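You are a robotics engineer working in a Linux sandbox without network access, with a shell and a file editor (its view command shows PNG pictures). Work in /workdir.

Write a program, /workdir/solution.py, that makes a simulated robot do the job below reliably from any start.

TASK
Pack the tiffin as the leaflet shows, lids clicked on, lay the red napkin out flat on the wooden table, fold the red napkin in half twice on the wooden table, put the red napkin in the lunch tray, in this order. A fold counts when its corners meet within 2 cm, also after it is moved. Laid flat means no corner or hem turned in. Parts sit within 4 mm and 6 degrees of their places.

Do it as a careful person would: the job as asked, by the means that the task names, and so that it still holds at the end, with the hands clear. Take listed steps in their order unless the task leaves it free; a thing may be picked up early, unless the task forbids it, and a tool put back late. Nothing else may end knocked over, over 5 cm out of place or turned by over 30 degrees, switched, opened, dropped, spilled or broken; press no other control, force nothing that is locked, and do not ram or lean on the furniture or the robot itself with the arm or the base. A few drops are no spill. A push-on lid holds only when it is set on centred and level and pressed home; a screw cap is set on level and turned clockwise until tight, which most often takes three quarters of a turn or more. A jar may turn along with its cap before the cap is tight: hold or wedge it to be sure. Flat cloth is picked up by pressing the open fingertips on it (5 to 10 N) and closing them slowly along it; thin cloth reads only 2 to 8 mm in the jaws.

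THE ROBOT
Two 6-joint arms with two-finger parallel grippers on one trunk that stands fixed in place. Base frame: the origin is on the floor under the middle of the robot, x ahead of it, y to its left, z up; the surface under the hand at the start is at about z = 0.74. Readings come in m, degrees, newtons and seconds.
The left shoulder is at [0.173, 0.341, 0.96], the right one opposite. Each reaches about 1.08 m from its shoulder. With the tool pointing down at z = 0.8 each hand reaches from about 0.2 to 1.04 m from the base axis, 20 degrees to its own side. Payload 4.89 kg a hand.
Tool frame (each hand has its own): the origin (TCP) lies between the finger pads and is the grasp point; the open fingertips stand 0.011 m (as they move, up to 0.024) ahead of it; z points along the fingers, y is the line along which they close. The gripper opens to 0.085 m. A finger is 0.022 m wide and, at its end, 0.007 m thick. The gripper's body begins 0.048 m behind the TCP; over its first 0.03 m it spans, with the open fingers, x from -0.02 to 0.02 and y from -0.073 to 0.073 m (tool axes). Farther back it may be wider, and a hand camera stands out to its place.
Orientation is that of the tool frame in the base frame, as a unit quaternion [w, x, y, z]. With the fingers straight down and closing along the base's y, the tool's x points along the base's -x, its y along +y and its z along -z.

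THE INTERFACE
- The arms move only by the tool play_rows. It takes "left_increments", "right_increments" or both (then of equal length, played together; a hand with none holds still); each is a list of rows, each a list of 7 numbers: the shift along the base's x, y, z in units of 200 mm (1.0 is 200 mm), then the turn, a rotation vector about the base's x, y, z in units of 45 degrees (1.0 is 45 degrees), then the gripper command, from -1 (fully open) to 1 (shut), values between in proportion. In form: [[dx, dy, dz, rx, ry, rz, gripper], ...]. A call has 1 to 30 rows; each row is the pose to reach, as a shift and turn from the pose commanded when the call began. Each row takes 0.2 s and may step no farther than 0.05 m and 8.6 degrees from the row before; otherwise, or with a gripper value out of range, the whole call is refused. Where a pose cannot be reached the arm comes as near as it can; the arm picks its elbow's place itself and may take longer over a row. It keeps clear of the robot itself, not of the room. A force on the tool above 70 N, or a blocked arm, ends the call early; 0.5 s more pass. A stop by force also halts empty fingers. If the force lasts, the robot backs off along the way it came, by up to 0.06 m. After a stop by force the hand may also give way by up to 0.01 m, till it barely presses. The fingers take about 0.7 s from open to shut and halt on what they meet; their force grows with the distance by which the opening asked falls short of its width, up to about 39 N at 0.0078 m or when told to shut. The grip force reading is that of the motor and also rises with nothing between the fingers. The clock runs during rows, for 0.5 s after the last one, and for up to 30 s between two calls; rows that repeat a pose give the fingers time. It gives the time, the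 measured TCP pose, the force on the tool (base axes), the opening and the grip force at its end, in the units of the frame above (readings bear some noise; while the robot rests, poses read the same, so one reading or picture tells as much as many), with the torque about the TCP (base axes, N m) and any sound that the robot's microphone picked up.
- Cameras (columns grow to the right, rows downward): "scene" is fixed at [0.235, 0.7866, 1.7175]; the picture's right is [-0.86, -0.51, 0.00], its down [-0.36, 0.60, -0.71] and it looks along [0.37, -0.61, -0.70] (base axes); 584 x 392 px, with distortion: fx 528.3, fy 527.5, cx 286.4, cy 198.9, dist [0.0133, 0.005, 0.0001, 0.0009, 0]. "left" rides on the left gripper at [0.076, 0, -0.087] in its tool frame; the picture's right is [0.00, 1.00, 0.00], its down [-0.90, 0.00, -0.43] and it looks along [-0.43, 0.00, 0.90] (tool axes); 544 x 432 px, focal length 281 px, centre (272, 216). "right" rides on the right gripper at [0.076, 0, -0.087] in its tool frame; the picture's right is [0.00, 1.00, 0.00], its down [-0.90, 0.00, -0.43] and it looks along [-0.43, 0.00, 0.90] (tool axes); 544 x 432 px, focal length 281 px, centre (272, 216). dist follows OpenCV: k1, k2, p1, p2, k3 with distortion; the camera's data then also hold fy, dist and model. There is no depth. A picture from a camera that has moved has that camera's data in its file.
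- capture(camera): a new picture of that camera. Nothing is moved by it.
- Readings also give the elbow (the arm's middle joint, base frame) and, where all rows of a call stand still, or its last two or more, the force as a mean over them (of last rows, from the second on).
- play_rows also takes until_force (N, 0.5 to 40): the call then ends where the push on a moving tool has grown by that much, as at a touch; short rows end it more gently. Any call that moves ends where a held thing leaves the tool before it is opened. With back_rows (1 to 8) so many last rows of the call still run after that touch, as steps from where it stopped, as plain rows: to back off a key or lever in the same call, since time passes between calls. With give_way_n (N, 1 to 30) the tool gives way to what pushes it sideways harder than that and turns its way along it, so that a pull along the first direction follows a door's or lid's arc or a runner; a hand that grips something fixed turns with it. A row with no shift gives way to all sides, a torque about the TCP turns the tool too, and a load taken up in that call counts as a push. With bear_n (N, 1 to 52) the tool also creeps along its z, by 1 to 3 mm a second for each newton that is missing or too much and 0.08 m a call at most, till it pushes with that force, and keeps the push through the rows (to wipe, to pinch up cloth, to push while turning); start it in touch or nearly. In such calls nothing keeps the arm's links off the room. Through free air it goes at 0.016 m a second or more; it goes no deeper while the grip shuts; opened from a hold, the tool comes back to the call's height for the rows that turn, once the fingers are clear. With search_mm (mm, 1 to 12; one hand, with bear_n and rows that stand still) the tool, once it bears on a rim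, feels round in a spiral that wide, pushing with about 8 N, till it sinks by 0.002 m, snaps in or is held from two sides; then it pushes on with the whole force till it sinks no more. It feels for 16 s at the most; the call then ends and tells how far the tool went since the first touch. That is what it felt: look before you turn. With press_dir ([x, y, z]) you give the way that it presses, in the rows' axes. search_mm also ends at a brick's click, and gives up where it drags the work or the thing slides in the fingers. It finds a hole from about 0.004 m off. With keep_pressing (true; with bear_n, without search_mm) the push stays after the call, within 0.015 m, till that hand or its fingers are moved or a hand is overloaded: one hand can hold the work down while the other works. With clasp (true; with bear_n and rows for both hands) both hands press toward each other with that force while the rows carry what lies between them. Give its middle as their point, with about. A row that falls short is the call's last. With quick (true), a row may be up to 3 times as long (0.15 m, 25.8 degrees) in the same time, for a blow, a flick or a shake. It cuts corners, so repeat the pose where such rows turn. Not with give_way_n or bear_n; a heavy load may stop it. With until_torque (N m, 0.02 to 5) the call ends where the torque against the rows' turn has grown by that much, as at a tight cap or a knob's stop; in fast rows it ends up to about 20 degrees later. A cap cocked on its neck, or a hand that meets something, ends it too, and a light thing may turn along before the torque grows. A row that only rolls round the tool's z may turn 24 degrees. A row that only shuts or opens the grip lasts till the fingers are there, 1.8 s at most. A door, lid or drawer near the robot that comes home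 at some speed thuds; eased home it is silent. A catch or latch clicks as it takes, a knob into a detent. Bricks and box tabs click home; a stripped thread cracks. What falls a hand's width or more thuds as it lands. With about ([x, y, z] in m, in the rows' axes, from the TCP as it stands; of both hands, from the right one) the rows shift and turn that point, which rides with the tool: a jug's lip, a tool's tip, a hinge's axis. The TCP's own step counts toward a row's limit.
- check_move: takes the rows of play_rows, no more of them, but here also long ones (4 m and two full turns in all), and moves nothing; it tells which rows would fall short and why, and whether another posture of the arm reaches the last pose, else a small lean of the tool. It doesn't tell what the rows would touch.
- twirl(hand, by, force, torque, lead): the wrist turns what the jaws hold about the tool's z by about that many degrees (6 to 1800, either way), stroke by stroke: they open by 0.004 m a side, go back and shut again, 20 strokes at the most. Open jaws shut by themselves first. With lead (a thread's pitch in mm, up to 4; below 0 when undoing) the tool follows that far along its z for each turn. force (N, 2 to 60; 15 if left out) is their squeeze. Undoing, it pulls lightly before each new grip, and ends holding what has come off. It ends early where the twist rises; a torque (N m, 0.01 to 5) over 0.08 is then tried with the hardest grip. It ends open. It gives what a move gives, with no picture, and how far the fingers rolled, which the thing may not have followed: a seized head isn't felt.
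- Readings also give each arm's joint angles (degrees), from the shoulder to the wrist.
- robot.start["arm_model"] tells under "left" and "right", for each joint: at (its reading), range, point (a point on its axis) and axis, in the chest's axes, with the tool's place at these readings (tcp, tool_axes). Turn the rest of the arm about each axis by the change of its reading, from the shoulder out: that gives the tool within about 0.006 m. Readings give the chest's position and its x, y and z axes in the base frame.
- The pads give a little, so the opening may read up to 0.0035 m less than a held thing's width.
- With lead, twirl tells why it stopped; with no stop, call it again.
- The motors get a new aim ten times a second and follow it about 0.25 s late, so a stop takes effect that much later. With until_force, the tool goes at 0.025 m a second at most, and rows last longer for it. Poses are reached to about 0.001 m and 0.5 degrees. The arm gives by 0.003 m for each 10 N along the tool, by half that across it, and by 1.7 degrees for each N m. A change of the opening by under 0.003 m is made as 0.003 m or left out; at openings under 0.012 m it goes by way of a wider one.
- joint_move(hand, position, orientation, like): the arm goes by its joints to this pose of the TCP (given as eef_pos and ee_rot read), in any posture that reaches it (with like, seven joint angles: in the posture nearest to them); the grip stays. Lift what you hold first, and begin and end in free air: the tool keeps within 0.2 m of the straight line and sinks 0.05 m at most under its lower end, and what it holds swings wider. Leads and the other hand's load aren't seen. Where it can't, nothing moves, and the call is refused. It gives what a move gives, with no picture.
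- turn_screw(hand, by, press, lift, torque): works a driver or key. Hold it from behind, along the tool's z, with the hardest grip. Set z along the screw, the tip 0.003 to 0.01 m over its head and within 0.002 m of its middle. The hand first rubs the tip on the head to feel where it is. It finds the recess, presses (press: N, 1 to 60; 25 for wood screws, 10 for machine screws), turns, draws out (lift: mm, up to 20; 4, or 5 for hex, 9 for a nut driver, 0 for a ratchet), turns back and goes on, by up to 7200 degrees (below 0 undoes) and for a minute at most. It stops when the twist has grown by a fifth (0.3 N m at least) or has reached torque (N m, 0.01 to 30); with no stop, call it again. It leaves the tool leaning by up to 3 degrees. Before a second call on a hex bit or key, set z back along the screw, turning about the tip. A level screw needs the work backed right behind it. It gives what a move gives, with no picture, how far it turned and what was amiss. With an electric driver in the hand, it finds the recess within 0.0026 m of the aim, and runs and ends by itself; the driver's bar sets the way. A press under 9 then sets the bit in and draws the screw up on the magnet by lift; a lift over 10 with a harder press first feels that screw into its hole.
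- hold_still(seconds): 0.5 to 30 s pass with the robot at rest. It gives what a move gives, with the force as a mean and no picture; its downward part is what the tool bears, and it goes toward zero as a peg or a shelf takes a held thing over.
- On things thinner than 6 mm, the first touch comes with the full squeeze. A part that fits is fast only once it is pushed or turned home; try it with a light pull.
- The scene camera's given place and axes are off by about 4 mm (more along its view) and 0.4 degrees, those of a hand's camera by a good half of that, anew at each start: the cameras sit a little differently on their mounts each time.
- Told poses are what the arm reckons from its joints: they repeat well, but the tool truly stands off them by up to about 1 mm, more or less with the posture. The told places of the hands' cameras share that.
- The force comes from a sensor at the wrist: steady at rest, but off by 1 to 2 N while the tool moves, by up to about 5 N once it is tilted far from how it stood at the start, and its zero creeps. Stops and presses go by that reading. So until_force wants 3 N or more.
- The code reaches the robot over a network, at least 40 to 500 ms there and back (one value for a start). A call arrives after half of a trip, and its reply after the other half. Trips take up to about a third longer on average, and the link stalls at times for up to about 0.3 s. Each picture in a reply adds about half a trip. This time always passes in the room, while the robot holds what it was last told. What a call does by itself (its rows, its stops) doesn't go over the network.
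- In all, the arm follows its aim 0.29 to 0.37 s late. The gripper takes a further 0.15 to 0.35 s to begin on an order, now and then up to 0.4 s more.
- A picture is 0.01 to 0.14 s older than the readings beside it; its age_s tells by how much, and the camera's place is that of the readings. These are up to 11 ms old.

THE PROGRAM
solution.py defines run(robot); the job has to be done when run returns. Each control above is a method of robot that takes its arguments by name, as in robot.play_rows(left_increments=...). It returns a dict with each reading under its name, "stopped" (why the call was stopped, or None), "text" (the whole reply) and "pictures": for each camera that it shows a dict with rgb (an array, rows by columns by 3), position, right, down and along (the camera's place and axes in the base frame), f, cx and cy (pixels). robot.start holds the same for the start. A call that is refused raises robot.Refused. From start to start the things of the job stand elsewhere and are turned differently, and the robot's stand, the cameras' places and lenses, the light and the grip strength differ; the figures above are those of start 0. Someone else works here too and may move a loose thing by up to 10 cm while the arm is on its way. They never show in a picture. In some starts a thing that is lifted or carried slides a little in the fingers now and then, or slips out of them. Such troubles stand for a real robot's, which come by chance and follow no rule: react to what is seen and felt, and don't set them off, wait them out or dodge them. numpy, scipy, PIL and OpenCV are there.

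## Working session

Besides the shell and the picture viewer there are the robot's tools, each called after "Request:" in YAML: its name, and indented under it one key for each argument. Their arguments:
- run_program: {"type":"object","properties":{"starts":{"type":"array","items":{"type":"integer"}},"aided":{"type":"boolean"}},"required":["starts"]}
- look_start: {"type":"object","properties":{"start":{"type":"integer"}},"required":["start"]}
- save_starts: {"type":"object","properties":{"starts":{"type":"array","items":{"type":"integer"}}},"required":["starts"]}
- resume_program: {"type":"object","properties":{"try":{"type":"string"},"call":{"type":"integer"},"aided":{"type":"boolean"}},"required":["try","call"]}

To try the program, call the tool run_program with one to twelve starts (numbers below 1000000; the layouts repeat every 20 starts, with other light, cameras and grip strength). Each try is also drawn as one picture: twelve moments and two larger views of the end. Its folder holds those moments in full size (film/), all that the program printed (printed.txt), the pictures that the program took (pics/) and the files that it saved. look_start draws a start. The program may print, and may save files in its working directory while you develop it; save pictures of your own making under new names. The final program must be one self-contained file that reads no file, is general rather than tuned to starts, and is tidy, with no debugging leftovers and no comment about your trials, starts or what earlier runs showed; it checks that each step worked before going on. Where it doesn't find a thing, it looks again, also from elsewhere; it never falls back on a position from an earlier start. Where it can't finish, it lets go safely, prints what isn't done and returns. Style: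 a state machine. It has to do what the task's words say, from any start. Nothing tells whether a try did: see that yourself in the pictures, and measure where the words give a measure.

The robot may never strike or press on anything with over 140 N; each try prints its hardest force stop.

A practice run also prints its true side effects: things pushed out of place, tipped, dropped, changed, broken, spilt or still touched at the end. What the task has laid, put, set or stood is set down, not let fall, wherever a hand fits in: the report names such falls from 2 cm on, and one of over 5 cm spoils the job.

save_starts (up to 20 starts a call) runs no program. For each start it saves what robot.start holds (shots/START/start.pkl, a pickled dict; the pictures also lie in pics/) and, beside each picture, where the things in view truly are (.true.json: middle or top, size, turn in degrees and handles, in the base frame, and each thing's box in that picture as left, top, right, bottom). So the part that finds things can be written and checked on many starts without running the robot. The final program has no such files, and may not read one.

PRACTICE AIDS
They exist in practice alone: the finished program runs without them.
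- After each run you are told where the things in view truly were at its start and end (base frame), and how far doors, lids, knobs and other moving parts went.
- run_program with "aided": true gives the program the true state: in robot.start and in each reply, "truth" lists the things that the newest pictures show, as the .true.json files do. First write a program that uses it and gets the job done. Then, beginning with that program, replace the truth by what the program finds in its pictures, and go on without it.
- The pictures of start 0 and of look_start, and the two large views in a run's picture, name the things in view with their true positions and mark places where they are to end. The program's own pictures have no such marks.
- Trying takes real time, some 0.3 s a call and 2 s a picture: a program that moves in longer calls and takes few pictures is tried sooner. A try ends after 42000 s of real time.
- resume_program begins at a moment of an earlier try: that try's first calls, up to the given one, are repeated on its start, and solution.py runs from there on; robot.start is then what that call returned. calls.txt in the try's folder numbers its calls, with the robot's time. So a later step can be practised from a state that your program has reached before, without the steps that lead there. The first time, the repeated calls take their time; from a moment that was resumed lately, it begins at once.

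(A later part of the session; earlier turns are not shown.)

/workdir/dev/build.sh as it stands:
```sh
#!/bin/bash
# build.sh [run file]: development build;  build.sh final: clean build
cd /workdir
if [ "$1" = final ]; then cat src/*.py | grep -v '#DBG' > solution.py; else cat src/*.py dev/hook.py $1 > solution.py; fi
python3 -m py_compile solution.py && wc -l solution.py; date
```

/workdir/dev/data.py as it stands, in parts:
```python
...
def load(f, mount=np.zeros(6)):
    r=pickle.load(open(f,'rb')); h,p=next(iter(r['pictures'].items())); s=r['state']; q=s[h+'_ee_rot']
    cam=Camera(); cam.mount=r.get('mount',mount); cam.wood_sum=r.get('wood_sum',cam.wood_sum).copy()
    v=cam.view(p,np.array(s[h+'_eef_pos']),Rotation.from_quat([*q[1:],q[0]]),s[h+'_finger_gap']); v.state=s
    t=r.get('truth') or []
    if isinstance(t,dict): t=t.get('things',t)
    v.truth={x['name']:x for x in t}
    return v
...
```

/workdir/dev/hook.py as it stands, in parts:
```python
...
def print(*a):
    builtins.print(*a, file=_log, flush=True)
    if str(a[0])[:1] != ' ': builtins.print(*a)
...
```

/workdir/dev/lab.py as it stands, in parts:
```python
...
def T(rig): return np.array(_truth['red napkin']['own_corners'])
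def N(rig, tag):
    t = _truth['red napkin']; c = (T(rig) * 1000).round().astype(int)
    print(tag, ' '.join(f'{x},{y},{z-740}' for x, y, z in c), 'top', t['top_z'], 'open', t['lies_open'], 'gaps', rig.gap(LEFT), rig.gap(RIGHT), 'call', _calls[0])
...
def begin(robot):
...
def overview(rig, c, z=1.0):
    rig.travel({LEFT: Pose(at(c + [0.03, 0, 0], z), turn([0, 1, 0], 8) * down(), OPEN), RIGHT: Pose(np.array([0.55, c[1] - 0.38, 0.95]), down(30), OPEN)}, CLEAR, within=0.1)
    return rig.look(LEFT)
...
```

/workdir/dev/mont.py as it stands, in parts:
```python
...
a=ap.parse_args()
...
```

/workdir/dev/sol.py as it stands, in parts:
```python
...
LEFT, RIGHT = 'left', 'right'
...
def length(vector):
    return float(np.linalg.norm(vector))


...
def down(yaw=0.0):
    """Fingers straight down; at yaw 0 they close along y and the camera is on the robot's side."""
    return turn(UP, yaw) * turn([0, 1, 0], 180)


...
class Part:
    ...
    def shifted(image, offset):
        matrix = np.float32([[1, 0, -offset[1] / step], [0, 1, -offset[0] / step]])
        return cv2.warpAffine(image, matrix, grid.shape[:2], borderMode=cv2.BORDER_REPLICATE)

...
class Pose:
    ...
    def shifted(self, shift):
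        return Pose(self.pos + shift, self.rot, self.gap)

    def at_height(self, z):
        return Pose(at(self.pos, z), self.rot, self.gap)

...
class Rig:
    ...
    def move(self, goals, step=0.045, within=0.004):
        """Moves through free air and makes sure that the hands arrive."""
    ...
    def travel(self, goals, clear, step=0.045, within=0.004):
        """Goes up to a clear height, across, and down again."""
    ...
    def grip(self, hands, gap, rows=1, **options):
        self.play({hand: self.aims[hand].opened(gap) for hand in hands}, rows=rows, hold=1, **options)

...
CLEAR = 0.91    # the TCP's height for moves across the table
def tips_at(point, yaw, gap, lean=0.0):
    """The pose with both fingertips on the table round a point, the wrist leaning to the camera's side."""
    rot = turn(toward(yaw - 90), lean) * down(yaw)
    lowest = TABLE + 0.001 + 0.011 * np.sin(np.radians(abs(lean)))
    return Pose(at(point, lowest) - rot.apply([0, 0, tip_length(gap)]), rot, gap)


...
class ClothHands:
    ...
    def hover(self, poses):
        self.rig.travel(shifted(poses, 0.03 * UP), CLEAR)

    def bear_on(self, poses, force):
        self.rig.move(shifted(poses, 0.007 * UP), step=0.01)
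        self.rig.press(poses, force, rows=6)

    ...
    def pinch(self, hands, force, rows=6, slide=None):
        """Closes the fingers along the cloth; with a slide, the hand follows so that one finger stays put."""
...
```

```bash
cd /workdir; cat runs/026_start0/calls.txt; cat runs/026_start0/printed.txt | head -80; ls runs/026_start0 runs/026_start0/pics
```

```text
1 5.0 s play_rows
2 6.4 s play_rows
3 8.6 s play_rows
4 10.5 s play_rows
5 13.3 s play_rows
6 15.0 s play_rows
7 15.1 s capture
8 16.4 s play_rows
9 18.2 s play_rows
10 19.6 s play_rows
11 19.6 s capture
12 19.8 s capture
13 21.1 s play_rows
14 23.0 s play_rows
15 26.4 s play_rows
16 28.3 s play_rows
17 29.6 s play_rows
18 33.8 s play_rows
19 35.7 s play_rows
20 38.8 s play_rows
21 38.9 s capture
22 43.6 s play_rows
23 43.7 s capture
24 45.1 s play_rows
25 46.8 s play_rows
26 48.5 s play_rows
27 49.9 s play_rows
28 52.5 s play_rows
29 52.5 s capture
30 56.6 s play_rows
31 57.9 s play_rows
32 58.0 s capture
33 58.1 s capture
34 59.5 s play_rows
35 61.4 s play_rows
36 64.1 s play_rows
37 70.0 s play_rows
38 70.1 s capture
39 73.5 s play_rows
40 76.6 s play_rows
41 76.7 s capture
42 81.1 s play_rows
43 82.8 s play_rows
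44 84.5 s play_rows
45 85.8 s play_rows
46 89.6 s play_rows
47 89.6 s capture
spread 872,167,1 875,-147,1 552,-70,1 573,87,1 top 0.772 open 0.57 gaps 0.0 0.0 call 7
up 601,166,350 617,-150,361 543,-182,92 553,141,81 top 1.132 open 0.19 gaps 0.0016 0.0019 call 18
front 462,166,51 478,-150,63 430,-187,-210 440,142,-222 top 0.834 open 0.16 gaps 0.0016 0.0019 call 20
dragged 858,174,5 863,-149,12 546,-179,1 555,175,5 top 0.783 open 0.91 gaps 0.0016 0.0019 call 22
flat 881,180,1 904,-166,1 558,-176,1 571,178,5 top 0.764 open 0.94 gaps 0.0851 0.0848 call 29
pinch 900,177,1 887,-174,1 574,-177,1 584,177,5 top 0.757 open 0.89 gaps 0.0019 0.0019 call 37
up 732,173,13 719,-174,34 711,-171,26 719,177,43 top 0.944 open 0.1 gaps 0.0019 0.0019 call 39
up 547,173,3 542,-174,24 532,-171,16 540,177,33 top 0.933 open 0.1 gaps 0.0019 0.0019 call 40
down 593,174,1 584,-175,1 575,-172,1 594,180,7 top 0.761 open 0.48 gaps 0.0019 0.0019 call 42
fold1 593,174,1 584,-175,1 574,-172,1 593,180,7 top 0.757 open 0.49 gaps 0.0851 0.0851 call 47
runs/026_start0:
calls.txt
cap_001.pkl
cap_002.pkl
cap_003.pkl
cap_004.pkl
cap_005.pkl
cap_006.pkl
cap_007.pkl
cap_008.pkl
cap_009.pkl
film
film.png
log.txt
pics
printed.txt
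solution.py

runs/026_start0/pics:
000_left.json
000_left.png
000_right.json
000_right.png
000_scene.json
000_scene.png
009_left.json
009_left.png
014_left.json
014_left.png
015_right.json
015_right.png
028_scene.json
028_scene.png
030_left.json
030_left.png
038_left.json
038_left.png
042_left.json
042_left.png
043_right.json
043_right.png
050_left.json
050_left.png
054_scene.json
054_scene.png
062_left.json
062_left.png
```

```bash
cd /workdir; cat dev/mont.py dev/pk.py dev/data.py; python3 - <<'E'
from PIL import Image
import glob
fs=['009_left','014_left','015_right','028_scene','030_left','038_left','042_left','050_left','062_left']
W=Image.new('RGB',(3*544,3*432))
for i,f in enumerate(fs):
    im=Image.open(f'runs/026_start0/pics/{f}.png').convert('RGB').resize((544,432)); W.paste(im,(i%3*544,i//3*432))
W.save('v/a.png')
E
```

```text
import sys, cv2, numpy as np, argparse, os
ap=argparse.ArgumentParser(); ap.add_argument('out'); ap.add_argument('files',nargs='+'); ap.add_argument('-c',type=int,default=2); ap.add_argument('-s',type=float,default=1); ap.add_argument('-r',action='store_true')
a=ap.parse_args()
ims=[]
for f in a.files:
    im=cv2.imread(f)
    if a.r: im=im[::-1,::-1].copy()
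    im=cv2.resize(im,None,fx=a.s,fy=a.s,interpolation=cv2.INTER_CUBIC if a.s>1 else cv2.INTER_AREA)
    cv2.putText(im,os.path.basename(f)[:-4],(3,14),0,0.5,(0,255,0),1)
    ims.append(im)
H=max(i.shape[0] for i in ims); W=max(i.shape[1] for i in ims)
ims=[cv2.copyMakeBorder(i,0,H-i.shape[0],0,W-i.shape[1],0) for i in ims]
while len(ims)%a.c: ims.append(np.zeros_like(ims[0]))
cv2.imwrite(a.out,np.vstack([np.hstack(ims[i:i+a.c]) for i in range(0,len(ims),a.c)]))
"""montage of saved captures: pk.py out cols scale files..."""
import sys, pickle, cv2, numpy as np
def sheet(ims, cols, out='/workdir/v/a.png'):
    H=max(i.shape[0] for i in ims); W=max(i.shape[1] for i in ims)
    ims=[cv2.copyMakeBorder(i,0,H-i.shape[0],0,W-i.shape[1],0) for i in ims]
    while len(ims)%cols: ims.append(np.zeros_like(ims[0]))
    cv2.imwrite(out,np.vstack([np.hstack(ims[i:i+cols]) for i in range(0,len(ims),cols)]))
def label(im, t):
    im=np.ascontiguousarray(im); cv2.putText(im,str(t),(3,14),0,0.5,(0,255,0),1); return im
if __name__=='__main__':
    ims=[]
    for f in sys.argv[3:]:
        p=next(iter(pickle.load(open(f,'rb'))['pictures'].values()))
        im=np.array(p['rgb'])[::-1,::-1,::-1].copy(); s=float(sys.argv[2])
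        ims.append(label(cv2.resize(im,None,fx=s,fy=s,interpolation=cv2.INTER_AREA if s<1 else cv2.INTER_CUBIC),f.split('start')[1][:-4]))
    sheet(ims,int(sys.argv[1]))
import pickle, glob, sys
sys.path.insert(0,'/workdir/dev')
from pk import sheet, label
src=''.join(open(f).read() for f in sorted(glob.glob('/workdir/src/*.py')))
open('/workdir/dev/sol.py','w').write(src)
from sol import *
NAMES={'bottom tiffin tin':TIN,'mini mayo tub':TUB,'white tub lid':TUB_LID,'cooling ring':RING,'cutlet tin':CUTLET_TIN,'tiffin lid':LID}
def load(f, mount=np.zeros(6)):
    r=pickle.load(open(f,'rb')); h,p=next(iter(r['pictures'].items())); s=r['state']; q=s[h+'_ee_rot']
    cam=Camera(); cam.mount=r.get('mount',mount); cam.wood_sum=r.get('wood_sum',cam.wood_sum).copy()
    v=cam.view(p,np.array(s[h+'_eef_pos']),Rotation.from_quat([*q[1:],q[0]]),s[h+'_finger_gap']); v.state=s
    t=r.get('truth') or []
    if isinstance(t,dict): t=t.get('things',t)
    v.truth={x['name']:x for x in t}
    return v
def raw(v): return np.ascontiguousarray(np.array(v.picture['rgb'])[:,:,::-1])
def u8(rgb): return np.nan_to_num(rgb).clip(0,255).astype(np.uint8)[:,:,::-1]
```

View /workdir/v/a.png

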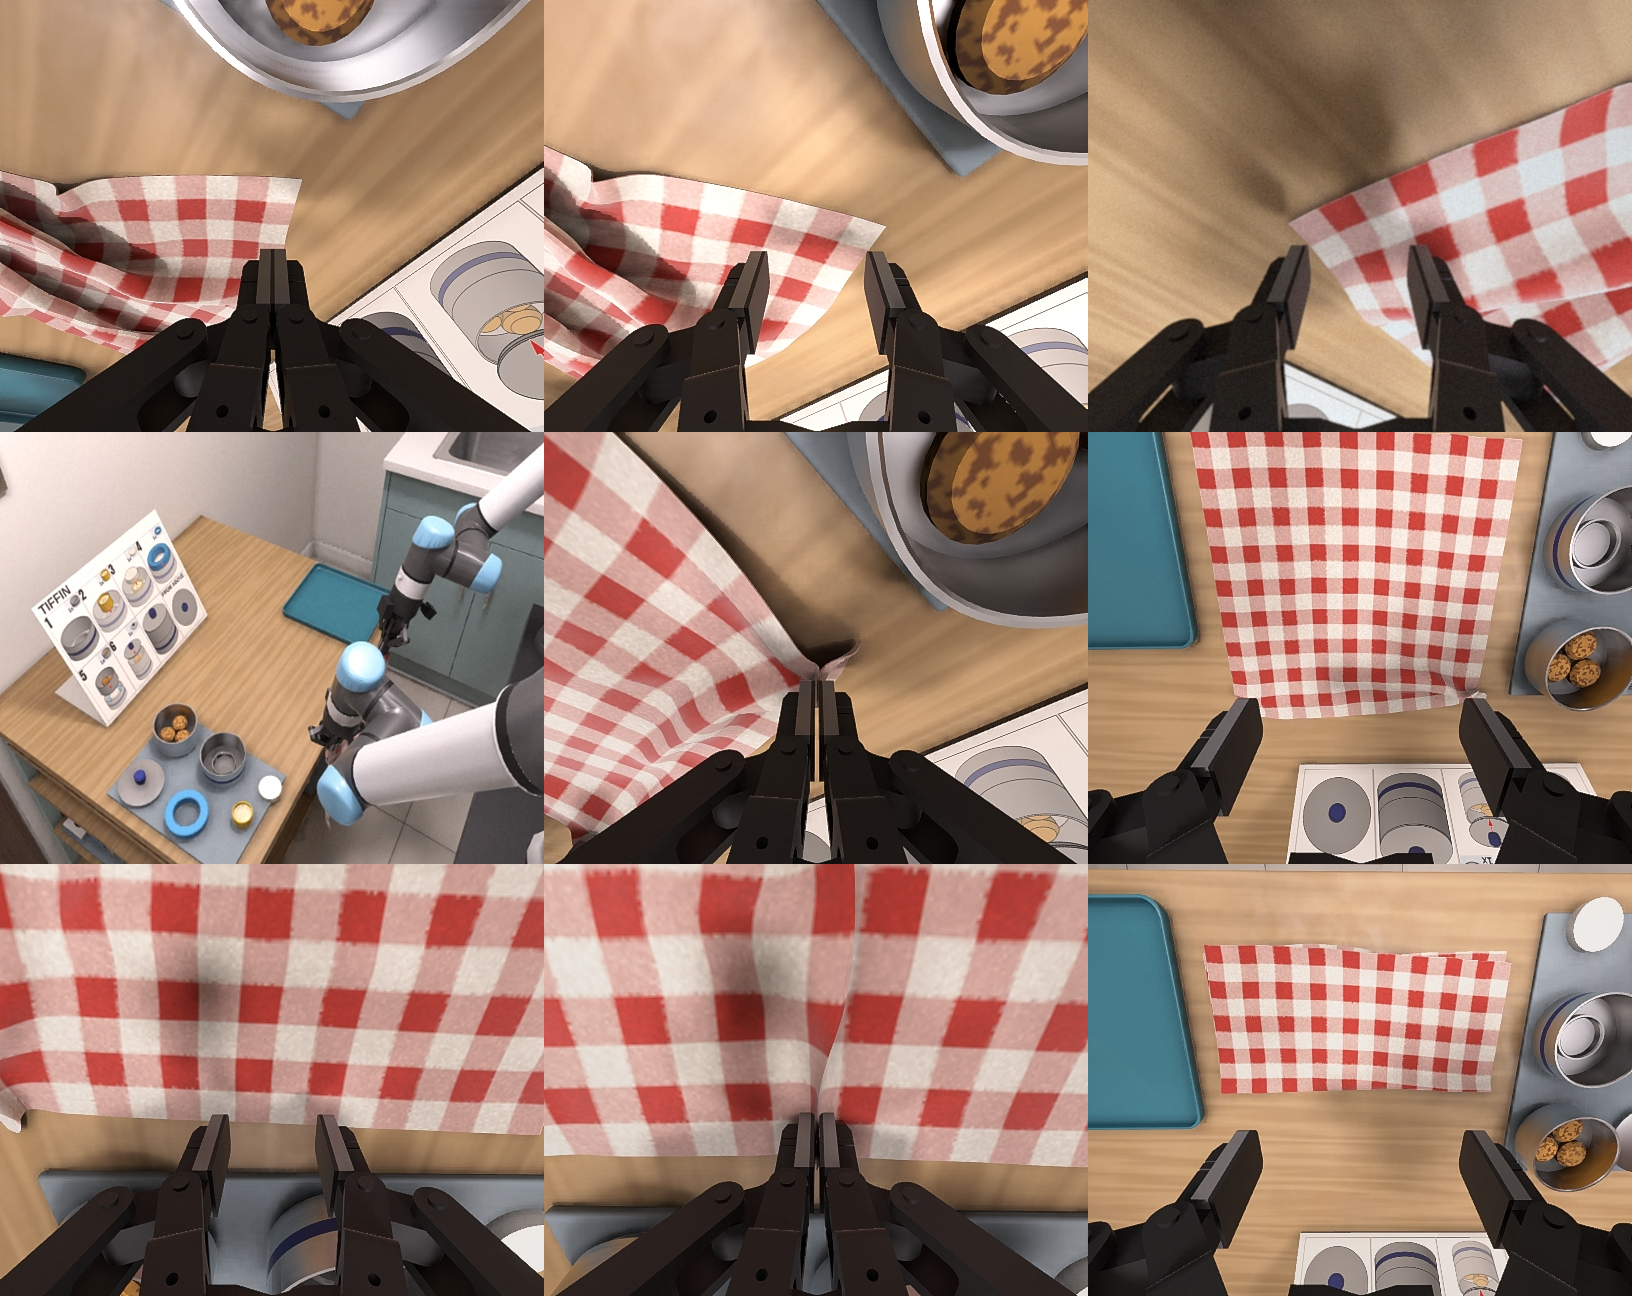

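```bash
cd /workdir; cat src/b_view.py src/e_tiffin.py src/z_run.py
```

```text
# ---------------------------------------------------------------- pictures

class View:
    """A hand camera's picture. What the fingers hide, or lies outside it, reads as NaN."""

    def __init__(self, picture, tcp, rot, gap, mount, gains):
        self.picture, self.tcp, self.rot = picture, tcp, rot
        self.remount(mount)
        balanced = np.minimum(np.asarray(picture['rgb']) * gains, 255 * gains.min())
        self.rgb = cv2.GaussianBlur(balanced.astype(np.float32), (0, 0), 0.7)
        self.rgb[self._fingers(gap)] = np.nan

    def remount(self, mount):
        """Corrects the told camera pose by a shift and a turn in the camera's own axes."""
        axes = np.column_stack([self.picture[key] for key in ('right', 'down', 'along')])
        self.origin = np.asarray(self.picture['position']) + axes @ mount[:3]
        self.axes = axes @ Rotation.from_rotvec(mount[3:]).as_matrix()

    def _fingers(self, gap):
        inner, tip = gap / 2 - 0.002, tip_length(gap) + 0.002
        sections = [(tip, 0.013, inner, inner + 0.011), (tip - 0.036, 0.013, inner, inner + 0.019),
                    (tip - 0.056, 0.020, inner * 0.7, inner + 0.032), (-0.07, 0.020, 0.0, 0.075)]
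        mask = np.zeros(self.rgb.shape[:2], np.uint8)
        for side in (-1, 1):
            for pair in zip(sections, sections[1:]):
                box = [[x, side * y, z] for z, half, *span in pair for x in (-half, half) for y in span]
                outline = self.pixels(self.tcp + self.rot.apply(box))
                cv2.fillConvexPoly(mask, cv2.convexHull(outline.astype(np.int32)), 1)
        return mask > 0

    def pixels(self, points):
        local = (points - self.origin) @ self.axes
        depth = np.maximum(local[..., 2:], 1e-3)
        return local[..., :2] / depth * self.picture['f'] + [self.picture['cx'], self.picture['cy']]

    def on_plane(self, pixels, point, normal):
        """Where the pixels' rays meet a plane."""
        flat = (pixels - [self.picture['cx'], self.picture['cy']]) / self.picture['f']
        rays = np.column_stack([flat, np.ones(len(flat))]) @ self.axes.T
        return self.origin + rays * ((point - self.origin) @ normal / (rays @ normal))[:, None]

    def colours(self, points):
        pixels = self.pixels(points).astype(np.float32).reshape(-1, points.shape[-2], 2)
        rgb = cv2.remap(self.rgb, pixels, None, cv2.INTER_LINEAR, borderValue=(np.nan,) * 3)
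        return rgb.reshape(points.shape)


class Camera:
    """What is learnt about a hand camera: how it sits on its mount, and its colour cast."""
    WOOD = np.array([1.0, 0.82, 0.62])

    def __init__(self):
        self.mount = np.zeros(6)
        self.wood_sum = self.WOOD.copy()

    def view(self, picture, tcp, rot, gap):
        colours = np.asarray(picture['rgb'], float)[::3, ::3].reshape(-1, 3)
        r, g, b = colours.T
        wood = colours[(r > 120) & (r < 245) & (g > 0.68 * r) & (g < r) & (b > 0.35 * r) & (b < 0.85 * g)]
        if len(wood):
            self.wood_sum += len(wood) * np.median(wood / wood[:, :1], 0)
        gains = self.WOOD / self.wood_sum
        return View(picture, tcp, rot, gap, self.mount, gains / gains[1])


def plan_grid(centre, half, step):
    """A level square of points; its rows run along x and its columns along y."""
    ticks = np.arange(-half, half + step / 2, step)
    return centre + np.stack(np.meshgrid(ticks, ticks, 0.0, indexing='ij'), -1)[:, :, 0]


def grey(rgb):
    return rgb.mean(-1)


def white(rgb):
    return rgb.min(-1)


def blue(rgb):
    return rgb[..., 2]


def yellow(rgb):
    return np.minimum(rgb[..., 0], rgb[..., 1]) - rgb[..., 2]


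def lemon(rgb):
    """Above zero for yellows, below for wood and browns."""
    return 2.5 * rgb[..., 1] - 1.5 * rgb[..., 0] - rgb[..., 2]


def orange(rgb):
    return rgb[..., 0] - rgb[..., 1]


def cyan(rgb):
    return np.minimum(rgb[..., 1], rgb[..., 2]) - rgb[..., 0]


def navy(rgb):
    return rgb[..., 2] - np.maximum(rgb[..., 0], rgb[..., 1]) - np.abs(rgb[..., 0] - rgb[..., 1])


def patch_corners(grid, mask):
    """The corners of the rectangle round the largest patch of a plan mask; None if there is none."""
    mask = ndimage.binary_opening(mask, np.ones((2, 2)))
    labels, count = ndimage.label(ndimage.binary_dilation(mask))
    if not count:
        return None
    largest = mask & (labels == np.bincount(labels[mask]).argmax())
    return cv2.boxPoints(cv2.minAreaRect(grid[largest][:, :2].astype(np.float32))).astype(float)


def depth_inside(corners, point):
    """How far a point lies inside an outline; below zero outside it."""
    return cv2.pointPolygonTest(np.float32(corners)[:, :2].copy(), (float(point[0]), float(point[1])), True)


# ---------------------------------------------------------------- packing the tiffin

@dataclass(frozen=True)
class Grasp:
    entry: float        # opening on the way down
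    squeeze: float      # opening asked for to hold the part
    width: float        # what the jaws then read
    leeway: float       # by how much that reading may differ
    release: float      # opening that lets it go
    depth: float        # of the fingertips under the traced rim
    seat: float         # height of that rim over the bottom tin's rim, once the part is in its place
    top: float = 0.0    # of the part's highest point over the traced rim
    side: float = 0.0   # of the jaws from the part's axis


GRASPS = {
    TIN: Grasp(0.024, 0.0, 0.0042, 0.0027, 0.018, 0.018, 0.0, side=0.0505),
    TUB: Grasp(0.060, 0.039, 0.0437, 0.0027, 0.052, 0.015, -0.015),
    TUB_LID: Grasp(0.066, 0.047, 0.0517, 0.0027, 0.059, 0.0085, -0.0095, top=0.0015),
    RING: Grasp(0.016, 0.048, 0.047, 0.005, 0.028, 0.0045, -0.023, top=0.002),
    CUTLET_TIN: Grasp(0.022, 0.0, 0.0042, 0.0027, 0.018, 0.018, 0.043, side=0.0505),
    LID: Grasp(0.050, 0.0, 0.026, 0.003, 0.045, -0.011, 0.0455, top=0.026),
}
COVERS = (CUTLET_TIN, LID)
LOOKOUTS = [(0.52, 0.27, 1.10), (0.55, 0.40, 1.05), (0.55, 0.14, 1.05), (0.72, 0.36, 1.02), (0.72, 0.18, 1.02),
            (0.42, 0.30, 1.02), (0.60, -0.02, 1.08), (0.60, 0.55, 1.08)]
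CLICKS = ('snap', 'click')


class Tiffin:
    """Packs the tiffin with the left hand."""

    def __init__(self, rig):
        self.rig = rig
        self.places = {}    # part: where it was last seen
        self.packed = []
        self.board = None   # its corners
        self.held = None    # the part in the jaws
        self.offset = None  # of the middle of its rim, in the tool's axes

    # -- looking

    def top(self):
        """Height of the highest part that is not in the hand."""
        tops = [disc.centre[2] + GRASPS[part].top for part, disc in self.places.items() if part is not self.held]
        return max(tops + [BOARD + CUTLET_TIN.height])

    def seat(self, part):
        """Where the middle of the part's rim belongs."""
        return self.places[TIN].centre + GRASPS[part].seat * UP

    def look_from(self, pos, yaw=0.0):
        self.rig.travel({LEFT: Pose(np.array(pos), down(yaw), OPEN)}, self.top() + 0.045, within=0.15)
        return self.rig.look(LEFT)

    def looks(self, part, point):
        """How a part looks at a point: down in the tin the ring shows only its top face."""
        return SUNK_RING if part is RING and TIN in self.places and length(point - self.seat(RING)) < 0.01 else part

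    def spot(self, view, part, around, reach):
        """Seeks the part at the height of a point first, then at the other heights where it could lie."""
        loose = BOARD + part.height
        highest = loose if part is TIN else max(BOARD + TIN.height + GRASPS[part].seat, loose + TIN.height)
        fits = []
        for z in [around[2], *np.arange(loose, highest + 0.01, 0.014)]:
            fits.append(spot(view, self.looks(part, at(around, z)), at(around, z), reach))
            if fits[-1][1] > 0.7 or part not in self.places:
                break
        return max(fits, key=lambda fit: fit[1])[0]

    def spot_anywhere(self, view, part):
        return self.spot(view, part, at(view.tcp + [0.08, 0, 0], BOARD + part.height), view.tcp[2] - BOARD)

    def survey(self):
        """Looks over the table until every part has been seen."""
        for lookout in LOOKOUTS:
            view = self.look_from(lookout)
            for part in GRASPS:
                disc = part not in self.places and self.spot_anywhere(view, part)
                if disc:
                    self.places[part] = disc
            if len(self.places) == len(GRASPS):
                return self.find_board()
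        raise Trouble('not found: ' + ', '.join(part.name for part in GRASPS if part not in self.places))

    def find_board(self):
        middle = np.mean([disc.centre for disc in self.places.values()], 0)
        grid = plan_grid(at(middle, BOARD), 0.3, 0.004)
        for shift in (0.0, -0.08, 0.08):
            r, g, b = np.moveaxis(self.look_from(at(middle + [shift, 0, 0], 1.08)).colours(grid), -1, 0)
            self.board = patch_corners(grid, (b > 1.04 * r) & (b < 1.35 * r) & (g > r) & (r > 60))
            if self.board is not None and depth_inside(self.board, self.board.mean(0)) > TIN.radius:
                return
        raise Trouble('the board under the parts is not to be seen')

    def close_views(self, part, guess, yaws):
        """Pictures of the part from close by and from several sides, with its pose in each; None if it is not there."""
        views, discs = [], []
        # With the hand a little past the part, the camera looks down into the tin.
        past = 0.03 if part is CUTLET_TIN or length((guess - self.seat(TIN))[:2]) < 0.1 else 0.0
        for yaw in yaws:
            view = self.look_from(at(guess + past * toward(yaw), max(guess[2] + 0.08, self.top() + 0.045)), yaw)
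            disc = self.spot(view, part, guess, 0.03)
            if not disc:
                return None
            views.append(view)
            discs.append(disc)
        return views, discs

    def guesses(self, part):
        """Places to seek a part: where it was, where a wider look shows it, in the stack, all over the table."""
        last = self.places[part].centre
        yield last
        for count, lookout in enumerate([at(last - [0.04, 0, 0], 1.02)] + LOOKOUTS):
            disc = self.spot_anywhere(self.look_from(lookout), part)
            if disc:
                yield disc.centre
            if count == 0 and part is not TIN:
                yield self.seat(part)

    def find(self, part, yaws):
        for guess in self.guesses(part):
            found = self.close_views(part, guess, yaws)
            if found:
                return found
        raise Trouble(f'the {part.name} is not to be seen')

    def measure(self, part):
        """The part's pose from two sides."""
        views, discs = self.find(part, (-70, 20))
        guess = Disc.of(np.mean([disc.numbers() for disc in discs], 0))
        tries = around_pose(guess, 0.003, 0.001, 12, np.arange(-0.008, 0.009, 0.002))
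        disc, share = best_fit(views, self.looks(part, guess.centre), tries, (1, 1, 0.01, 1, 1))
        report(self.rig, 'measure', part, disc, share)  #DBG
        if share < 0.45:
            self.places[part] = discs[-1]
            raise Trouble(f'the pictures of the {part.name} do not agree')
        if depth_inside(self.board, disc.centre) > 0.008 and abs(disc.centre[2] - part.height - BOARD) < 0.002:
            disc = Disc(at(disc.centre, BOARD + part.height), UP)
        elif np.radians(disc.tilt) * 2 * part.radius < 0.6 * (BOARD - TABLE):
            disc.axis = UP
        self.places[part] = disc
        return disc

    def calibrate(self):
        """Finds out how the camera sits on the hand."""
        views, discs = self.find(CUTLET_TIN, (70, -10, -90))
        fits = [fit_pose([view], CUTLET_TIN, disc)[0] for view, disc in zip(views, discs)]
        mount, disc = fit_mount(views, CUTLET_TIN, fits)
        report(self.rig, f'mount {mount * 1000}', CUTLET_TIN, disc, agreement(views, CUTLET_TIN, disc))  #DBG
        if length(mount[:3]) > 0.015 or agreement(views, CUTLET_TIN, disc) < 0.45:
            raise Trouble('the pictures for the camera check do not agree')
        self.rig.cameras[LEFT].mount = mount
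        self.places[CUTLET_TIN] = disc

    def follow(self, view, part, disc, height_spread=0.0005):
        """How far the part is from where it is expected, if a picture shows it about there and so tilted; else None."""
        spread = (1, 1, height_spread, 0.005, 0.005)
        found, share = best_fit([view], part, around_pose(disc, 0.004, 0.0007, 0), spread, disc)
        report(self.rig, f'follow {(found.centre - disc.centre) * 1000}', part, found, share)  #DBG
        return at(found.centre - disc.centre, 0) if share > 0.4 else None

    def shift_stack(self, shift):
        for part in [TIN] + self.packed:
            self.places[part] = Disc(self.places[part].centre + at(shift, 0), UP)

    def follow_stack(self, view):
        """Notes where the stack stands, by its uppermost tin. Gives how far it has moved."""
        part = CUTLET_TIN if CUTLET_TIN in self.packed else TIN
        shift = self.follow(view, part, Disc(self.seat(part), UP))
        if shift is None:
            now = spot(view, part, self.seat(part), 0.12)[0]
            if not now or now.tilt > 4:
                raise Trouble(f'the {part.name} no longer stands where it did')
            shift = at(now.centre - self.seat(part), 0)
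        if length(shift) > 0.0015:
            self.shift_stack(shift)
        return length(shift)

    def room(self, part, point):
        """How much room a part would have all round, standing on the board at a point."""
        gaps = [length((point - place.centre)[:2]) - other.radius - part.radius
                for other, place in self.places.items() if other is not part and other not in self.packed]
        return min(gaps + [depth_inside(self.board, point) - 0.7 * part.radius])

    def free_spot(self, part):
        points = plan_grid(at(self.board.mean(0), BOARD), 0.15, 0.005).reshape(-1, 3)
        return max(points, key=lambda point: self.room(part, point) - 0.3 * stretch(LEFT, point))

    # -- picking up

    def grasp_pose(self, part, disc):
        """The way of holding the part that leaves the fingers most room and turns the wrist least."""
        grasp = GRASPS[part]
        tip = tip_length(grasp.width)
        half = max(grasp.entry, grasp.squeeze) / 2
        hull = [[x, side * (half + out), tip - back] for x in (-0.012, 0.012) for side in (-1, 1)
                for out, back in ((0.008, 0.0), (0.015, 0.03), (0.032, 0.05))] + [[0.1, 0, -0.065]]

        def merit(pose):
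            points = pose.pos + pose.rot.apply(hull)
            room = [0.012, 3 * (points[:, 2].min() - TABLE)]
            for other, place in self.places.items():
                if other is not part:
                    beside = np.linalg.norm((points - place.centre)[:, :2], axis=-1) - other.radius
                    over = points[:, 2] - place.centre[2] - GRASPS[other].top
                    room.append(np.maximum(np.abs(beside) if GRASPS[other].side else beside, over).min())
            return min(room) - 0.002 * (pose.rot * down().inv()).magnitude() - 0.2 * stretch(LEFT, pose.pos)

        poses = []
        for yaw, side in itertools.product(range(-90, 91, 15), (-grasp.side, grasp.side)):
            rot = swing(UP, disc.axis) * down(yaw)
            poses.append(Pose(disc.centre + rot.apply([0, side, grasp.depth - tip]), rot, grasp.entry))
        return max(poses, key=merit)

    def jaws_hold(self, part):
        return abs(self.rig.gap(LEFT) - GRASPS[part].width) < GRASPS[part].leeway

    def pick(self, part, disc):
        rig, grasp = self.rig, GRASPS[part]
        pose = self.grasp_pose(part, disc)
        rig.travel({LEFT: pose.shifted(disc.axis * (grasp.depth + grasp.top + 0.035))}, self.top() + 0.04, step=0.03)
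        touched = rig.feel({LEFT: pose}, step=0.005)
        shift = self.follow(rig.look(LEFT), part, disc)
        if shift is None or length(shift) > 0.003 or (touched and length(rig.pos(LEFT) - pose.pos) > 0.004):
            raise Trouble(f'the {part.name} is not between the fingers')
        if touched:
            rig.play({LEFT: rig.here(LEFT).shifted(0.003 * disc.axis)})
        rig.grip([LEFT], grasp.squeeze, rows=3)
        if not self.jaws_hold(part):
            rig.grip([LEFT], grasp.squeeze)
        if not self.jaws_hold(part):
            rig.grip([LEFT], grasp.entry)
            raise Trouble(f'the jaws did not close on the {part.name}')
        self.held, self.offset = part, rig.rot(LEFT).inv().apply(disc.centre - rig.pos(LEFT))
        self.offset[1] = np.sign(self.offset[1]) * grasp.side

    def in_hand(self):
        """Where the held part should be, by the way it was gripped."""
        rot = self.rig.rot(LEFT)
        return Disc(self.rig.pos(LEFT) + rot.apply(self.offset), rot.apply(-UP))

    def check_hold(self, view):
        """Makes sure that the part still sits in the jaws as it was gripped."""
        part, expected = self.held, self.in_hand()
        shift = self.follow(view, part, expected, height_spread=0.0015)
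        if shift is None and part is RING and not colours_suit(view, part, expected):
            self.held = None
        if shift is None or length(shift) > 0.003:
            raise Trouble(f'the {part.name} has slipped')

    # -- setting down

    def carrying(self, centre):
        """The pose that holds the part level with the middle of its rim at a point."""
        aim = self.rig.aims[LEFT]
        rot = swing(aim.rot.apply(-UP), UP) * aim.rot
        return Pose(centre - rot.apply(self.offset), rot, aim.gap)

    def carry(self, point):
        """Carries the part low over the others to above a point."""
        part = self.held
        pose = self.carrying(at(point, self.top() + part.height + 0.01))
        self.rig.travel({LEFT: pose}, pose.pos[2], step=0.02, within=0.0015)
        if not self.jaws_hold(part):
            self.held = None
            raise Trouble(f'the {part.name} slipped out of the fingers')

    def let_go(self):
        rig, grasp = self.rig, GRASPS[self.held]
        rig.grip([LEFT], grasp.release, rows=3)
        self.held = None
        away = rig.rot(LEFT).apply([0, 0, -(grasp.depth + grasp.top + 0.025)])
        rig.play({LEFT: rig.here(LEFT).shifted(away)}, step=0.008)

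    def set_down(self):
        """Stands the held part on a free spot of the board."""
        part = self.held
        point = self.free_spot(part)
        self.carry(point)
        self.rig.feel({LEFT: self.carrying(at(point, TABLE + part.height - 0.004))})
        self.places[part] = Disc(at(point, BOARD + part.height), UP)
        self.let_go()

    def waiting_place(self, part):
        """Where the held part leaves the stack in view: over it, or beside it if it would hide it."""
        if part not in COVERS:
            return self.seat(part)
        aside = self.rig.rot(LEFT).apply([0, 0.105, 0])
        side = self.offset[1] if GRASPS[part].side else aside @ (self.rig.pos(LEFT) - self.seat(part))
        return self.seat(part) + np.copysign(1, side) * aside

    def lower_into_place(self, part, nudge):
        """Lowers the held part until it rests. Says whether it went home."""
        rig = self.rig
        goal = at(self.places[TUB if part is TUB_LID else TIN].centre, self.seat(part)[2]) + nudge
        self.carry(goal)
        pose = self.carrying(goal)
        if part is RING:
            # The fingers are inside the ring, so they can only go down as far as the tub's lid.
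            pose = pose.at_height(self.seat(TUB_LID)[2] + GRASPS[TUB_LID].top + tip_length(GRASPS[RING].release))
            rig.feel({LEFT: pose}, step=0.003)
            home = rig.pos(LEFT)[2] < pose.pos[2] + 0.005
        else:
            rests = rig.feel({LEFT: pose.shifted(-0.008 * UP)}, step=0.003)
            print('   short', round((rig.pos(LEFT)[2] - pose.pos[2]) * 1000, 1), rests)  #DBG
            if 0.0025 < rig.pos(LEFT)[2] - pose.pos[2] < 0.007:
                rig.press([LEFT], 6, rows=2, search_mm=2)
                print('SEARCHED', part.name, (rig.pos(LEFT) - pose.pos) * 1000)  #DBG
            home = rests and rig.pos(LEFT)[2] < pose.pos[2] + 0.0025
        return home and (part in COVERS or self.follow_stack(rig.look(LEFT)) < 0.003)

    def insert(self, part, nudge):
        for _ in range(3):
            self.carry(self.waiting_place(part))
            view = self.rig.look(LEFT)
            self.check_hold(view)
            if self.follow_stack(view) < 0.004:
                break
        if not self.lower_into_place(part, nudge):
            raise Trouble(f'the {part.name} does not go into its place')
        self.places[part] = Disc(self.seat(part), UP)
        self.let_go()

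    # -- the steps

    def stand_tin(self):
        """Says whether the bottom tin stands level and well on the board; moves it to such a place if not."""
        if CUTLET_TIN in self.packed:
            self.shift_stack(self.measure(CUTLET_TIN).centre - self.seat(CUTLET_TIN))
            return True
        disc = self.measure(TIN)
        for part in self.packed:
            if length(self.places[part].centre - self.seat(part)) > 0.004:
                self.places[part] = Disc(self.seat(part), UP)
        no_better_place = self.room(TIN, self.free_spot(TIN)) < 0.012
        if disc.tilt < 2 and (depth_inside(self.board, disc.centre) > 0.7 * TIN.radius or no_better_place):
            return True
        self.pick(TIN, disc)
        self.set_down()
        return False

    def put(self, part, failures):
        """Says whether a part is seen to sit in its place; moves it there, or to a level spot first, if not."""
        disc = self.measure(part)
        miss = disc.centre - self.seat(part)
        if part in COVERS and abs(miss[2]) < 0.0025 and disc.tilt < 2:
            # Only a cover that is nested in the stack lies this low and level.
            self.shift_stack(miss)
        elif part not in COVERS and length(miss[:2]) < 0.01:
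            self.follow_stack(self.rig.look(LEFT))
        miss = disc.centre - self.seat(part)
        if length(miss[:2]) < 0.004 and abs(miss[2]) < 0.0035 and disc.tilt < 6:
            return True
        self.place(part, failures)
        return False

    def place(self, part, failures):
        """Moves a part to its seat, aiming a little to one side after repeated failures."""
        disc = self.places[part]
        self.pick(part, disc)
        self.rig.sounds = ''
        if disc.tilt > 2:
            self.set_down()
        else:
            self.insert(part, 0.0013 * toward(137 * failures) * (failures > 2))

    def click(self, part):
        """Presses on the middle of a lid, harder and harder, until it is heard to snap."""
        rig = self.rig
        pose = Pose(self.seat(part) + (GRASPS[part].top + tip_length(0)) * UP, down(), 0.0)
        rig.travel({LEFT: pose.shifted(0.03 * UP)}, self.top() + 0.04)
        rig.grip([LEFT], 0.0)
        if not rig.feel({LEFT: pose.shifted(-0.007 * UP)}) or rig.pos(LEFT)[2] > pose.pos[2] + 0.004:
            raise Trouble(f'the {part.name} is not under the fingers')
        for force in (20, 30, 40, 52):
            rig.press([LEFT], force, rows=6)
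            if any(sound in rig.sounds for sound in CLICKS):
                break
        rig.play({LEFT: pose.shifted(0.05 * UP)}, step=0.01)
        return any(sound in rig.sounds for sound in CLICKS)


# ---------------------------------------------------------------- the state machine

class State(enum.Enum):
    SURVEY = 'find the parts'
    CALIBRATE = 'check the camera'
    STAND_TIN = 'stand the bottom tin level'
    PUT_PART = 'pack the tiffin'
    CLICK_LID = 'click the lids on'
    DONE = 'done'


class Job:
    """One method for each state; it does that step, checks it and names the next state."""
    PACKING_ORDER = (TUB, TUB_LID, RING, CUTLET_TIN, LID)

    def __init__(self, robot):
        self.rig = Rig(robot)
        self.tiffin = Tiffin(self.rig)
        self.failures = collections.Counter()

    def part(self):
        return self.PACKING_ORDER[len(self.tiffin.packed)]

    def part_done(self):
        self.tiffin.packed.append(self.part())
        return State.DONE if LID in self.tiffin.packed else State.PUT_PART

    def survey(self):
        self.rig.move({RIGHT: Pose(np.array([0.5, -0.35, 1.05]), down(), OPEN)})
        self.tiffin.survey()
        return State.CALIBRATE

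    def calibrate(self):
        self.tiffin.calibrate()
        return State.STAND_TIN

    def stand_tin(self):
        return State.PUT_PART if self.tiffin.stand_tin() else State.STAND_TIN

    def put_part(self):
        if not self.tiffin.put(self.part(), self.failures[self.part()]):
            return State.PUT_PART
        return State.CLICK_LID if self.part() in (TUB_LID, LID) else self.part_done()

    def click_lid(self):
        if self.tiffin.click(self.part()):
            return self.part_done()
        self.tiffin.place(self.part(), self.failures[self.part()])
        return State.PUT_PART

    def let_go(self):
        if self.tiffin.held:
            self.tiffin.set_down()
        self.rig.play({LEFT: self.rig.here(LEFT).shifted(0.05 * UP)}, step=0.01)


def run(robot):
    job, state, visits = Job(robot), State.SURVEY, collections.Counter()
    while state is not State.DONE:
        step = state, len(job.tiffin.packed)
        visits[step] += 1
        if visits[step] > 12:
            return print('Not done:', state.value)
        print(' STATE', state.name, len(job.tiffin.packed), job.rig.readings['time_s'])  #DBG
        try:
            state = getattr(job, state.name.lower())()
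        except (Trouble, robot.Refused) as trouble:
            print(f'{state.value}: {trouble}')
            job.let_go()
            job.failures[job.part()] += 1
            if state in (State.PUT_PART, State.CLICK_LID): state = State.STAND_TIN
    print('DONE', job.rig.readings['time_s'])
```

```bash
cd /workdir; python3 - <<'E'
import pickle
r=pickle.load(open('runs/026_start0/cap_009.pkl','rb'))
t=r['truth']; t=t.get('things',t) if isinstance(t,dict) else t
for x in t:
    if 'napkin' in x['name'] or 'tray' in x['name'] or 'table' in x['name']: print(x)
E
cat >> dev/lab.py <<'E'
def spread4(rig):
    c = T(rig)[:, :2]; return round(1000 * max(length(a - b) for a in c for b in c))
def fold2(rig, H, x_near, x_far, mid, y_fold, gap=0.05, force=12, rows=8):
    def poses(y, g): return {LEFT: tips_at([x_near + 0.02, y], 0, g, 15), RIGHT: tips_at([x_far - 0.02, y], 180, g, 7)}
    P = poses(mid, gap)
    rig.travel({LEFT: P[LEFT].at_height(0.93), RIGHT: Pose(np.array([0.68, mid - 0.3, 0.93]), down(90), gap)}, CLEAR, within=0.05)
    rig.travel({RIGHT: P[RIGHT].shifted([0, -0.2, 0]).at_height(CLEAR)}, CLEAR, within=0.05)
    H.hover(P); H.bear_on(P, force); H.pinch(P, force, rows); N(rig, 'pinch')
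    rig.move(shifted(poses(mid, 0), [0, 0, 0.18]), 0.015); N(rig, 'up')
    rig.move(shifted(poses(y_fold + 0.19, 0), [0, 0, 0.17]), 0.015); rig.robot.capture(camera='scene')
    rig.move(shifted(poses(y_fold + 0.01, 0), [0, 0, 0.010]), 0.015); N(rig, 'down')
    rig.grip(P, 0.03); rig.move(shifted(poses(y_fold - 0.02, 0.03), [0, 0, 0.07]), 0.015); N(rig, f'fold2 {spread4(rig)}')
    rig.travel({RIGHT: rig.aims[RIGHT].shifted([0, -0.2, 0]).at_height(CLEAR)}, CLEAR, within=0.05)
    rig.travel({RIGHT: Pose(np.array([0.6, mid - 0.38, 0.93]), down(90), gap)}, CLEAR, within=0.05)
    overview(rig, np.array([(x_near + x_far) / 2, y_fold + 0.09, 0]), 0.9)
E
cat > dev/x.py <<'E'
def run(robot):
    rig, H = begin(robot)
    fold2(rig, H, 0.58, 0.757, 0.002, -0.09)
E
dev/build.sh "dev/lab.py dev/x.py"
```

```text
{'name': 'red napkin', 'centre': [0.661, 0.002, 0.742], 'corners': [[0.579, 0.175, 0.741], [0.574, -0.172, 0.741], [0.751, -0.172, 0.751], [0.748, 0.176, 0.754]], 'top_z': 0.757, 'own_corners': [[0.593, 0.174, 0.741], [0.584, -0.175, 0.741], [0.574, -0.172, 0.741], [0.593, 0.18, 0.747]], 'lies_open': 0.49}
{'name': 'wooden table', 'top': [0.892, 0.005, 0.74], 'size': [0.94, 0.773], 'yaw': -90.0}
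{'name': 'lunch tray', 'top': [0.665, -0.324, 0.744], 'size': [0.237, 0.262], 'yaw': -89.0}
{'name': 'lunch tray', 'centre': [0.665, -0.324, 0.749], 'size': [0.245, 0.27, 0.018], 'yaw': -89.0, 'tilt': 0, 'foot_top_z': [0.74, 0.758]}
1143 solution.py
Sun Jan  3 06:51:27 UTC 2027
```

Request:
resume_program:
  try: "026_start0"
  call: 47
  aided: true

```text
start 0: the program crashed; ended at 133 s after 21 calls; force stops 0; side effects: none; picture: runs/027_start0/film.png
truly, at the start (base frame, m): bottom tiffin tin middle [0.676, 0.269, 0.771], turned -90.0 degrees; mini mayo tub middle [0.575, 0.343, 0.762], turned 104.0 degrees; cooling ring middle [0.681, 0.401, 0.758], turned -90.0 degrees; cutlet tin middle [0.814, 0.269, 0.773], turned -90.0 degrees; white tub lid middle [0.556, 0.26, 0.755], turned -48.0 degrees; tiffin lid middle [0.814, 0.399, 0.765], turned -90.0 degrees; red napkin middle [0.734, 0.007, 0.754], its own corners [[0.901, 0.091, 0.741], [0.894, -0.089, 0.744], [0.569, -0.078, 0.741], [0.573, 0.087, 0.742]], 40% lying open; wooden table top [0.892, 0.005, 0.74], turned -90.0 degrees; lunch tray top [0.665, -0.324, 0.744], turned -89.0 degrees; lunch tray middle [0.665, -0.324, 0.749], turned -89.0 degrees
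truly, at the end (base frame, m): bottom tiffin tin middle [0.676, 0.269, 0.771], turned -90.0 degrees; mini mayo tub middle [0.575, 0.343, 0.762], turned 104.0 degrees; cooling ring middle [0.681, 0.401, 0.758], turned -90.0 degrees; cutlet tin middle [0.814, 0.269, 0.773], turned -90.0 degrees; white tub lid middle [0.556, 0.26, 0.755], turned -48.0 degrees; tiffin lid middle [0.814, 0.399, 0.765], turned -90.0 degrees; red napkin middle [0.682, -0.002, 0.749], its own corners [[0.689, 0.063, 0.742], [0.697, -0.005, 0.74], [0.577, 0.007, 0.741], [0.593, 0.081, 0.742]], 26% lying open; wooden table top [0.892, 0.005, 0.74], turned -90.0 degrees; lunch tray top [0.665, -0.324, 0.744], turned -89.0 degrees; lunch tray middle [0.665, -0.324, 0.749], turned -89.0 degrees
pinch 595,154,1 586,-154,1 578,-150,1 592,158,8 top 0.768 open 0.43 gaps 0.0096 0.0035 call 11
up 676,46,1 669,-42,1 568,-21,33 582,17,29 top 0.941 open 0.1 gaps 0.0093 0.0035 call 12
down 689,63,3 696,-5,0 577,7,1 594,79,1 top 0.777 open 0.25 gaps 0.0093 0.0035 call 15
fold2 135 689,63,2 697,-5,0 577,7,1 593,81,2 top 0.775 open 0.26 gaps 0.0304 0.0294 call 17
Traceback (most recent call last):
  File "solution.py", line 1143, in run
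    fold2(rig, H, 0.58, 0.757, 0.002, -0.09)
    ~~~~~^^^^^^^^^^^^^^^^^^^^^^^^^^^^^^^^^^^
  File "solution.py", line 1138, in fold2
    rig.travel({RIGHT: rig.aims[RIGHT].shifted([0, -0.2, 0]).at_height(CLEAR)}, CLEAR, within=0.05)
    ~~~~~~~~~~^^^^^^^^^^^^^^^^^^^^^^^^^^^^^^^^^^^^^^^^^^^^^^^^^^^^^^^^^^^^^^^^^^^^^^^^^^^^^^^^^^^^^
  File "solution.py", line 529, in travel
    self.move(goals, step, within)
    ~~~~~~~~~^^^^^^^^^^^^^^^^^^^^^
  File "solution.py", line 520, in move
    raise Trouble('a hand cannot get to where it should')
<run_path>.Trouble: a hand cannot get to where it should
```

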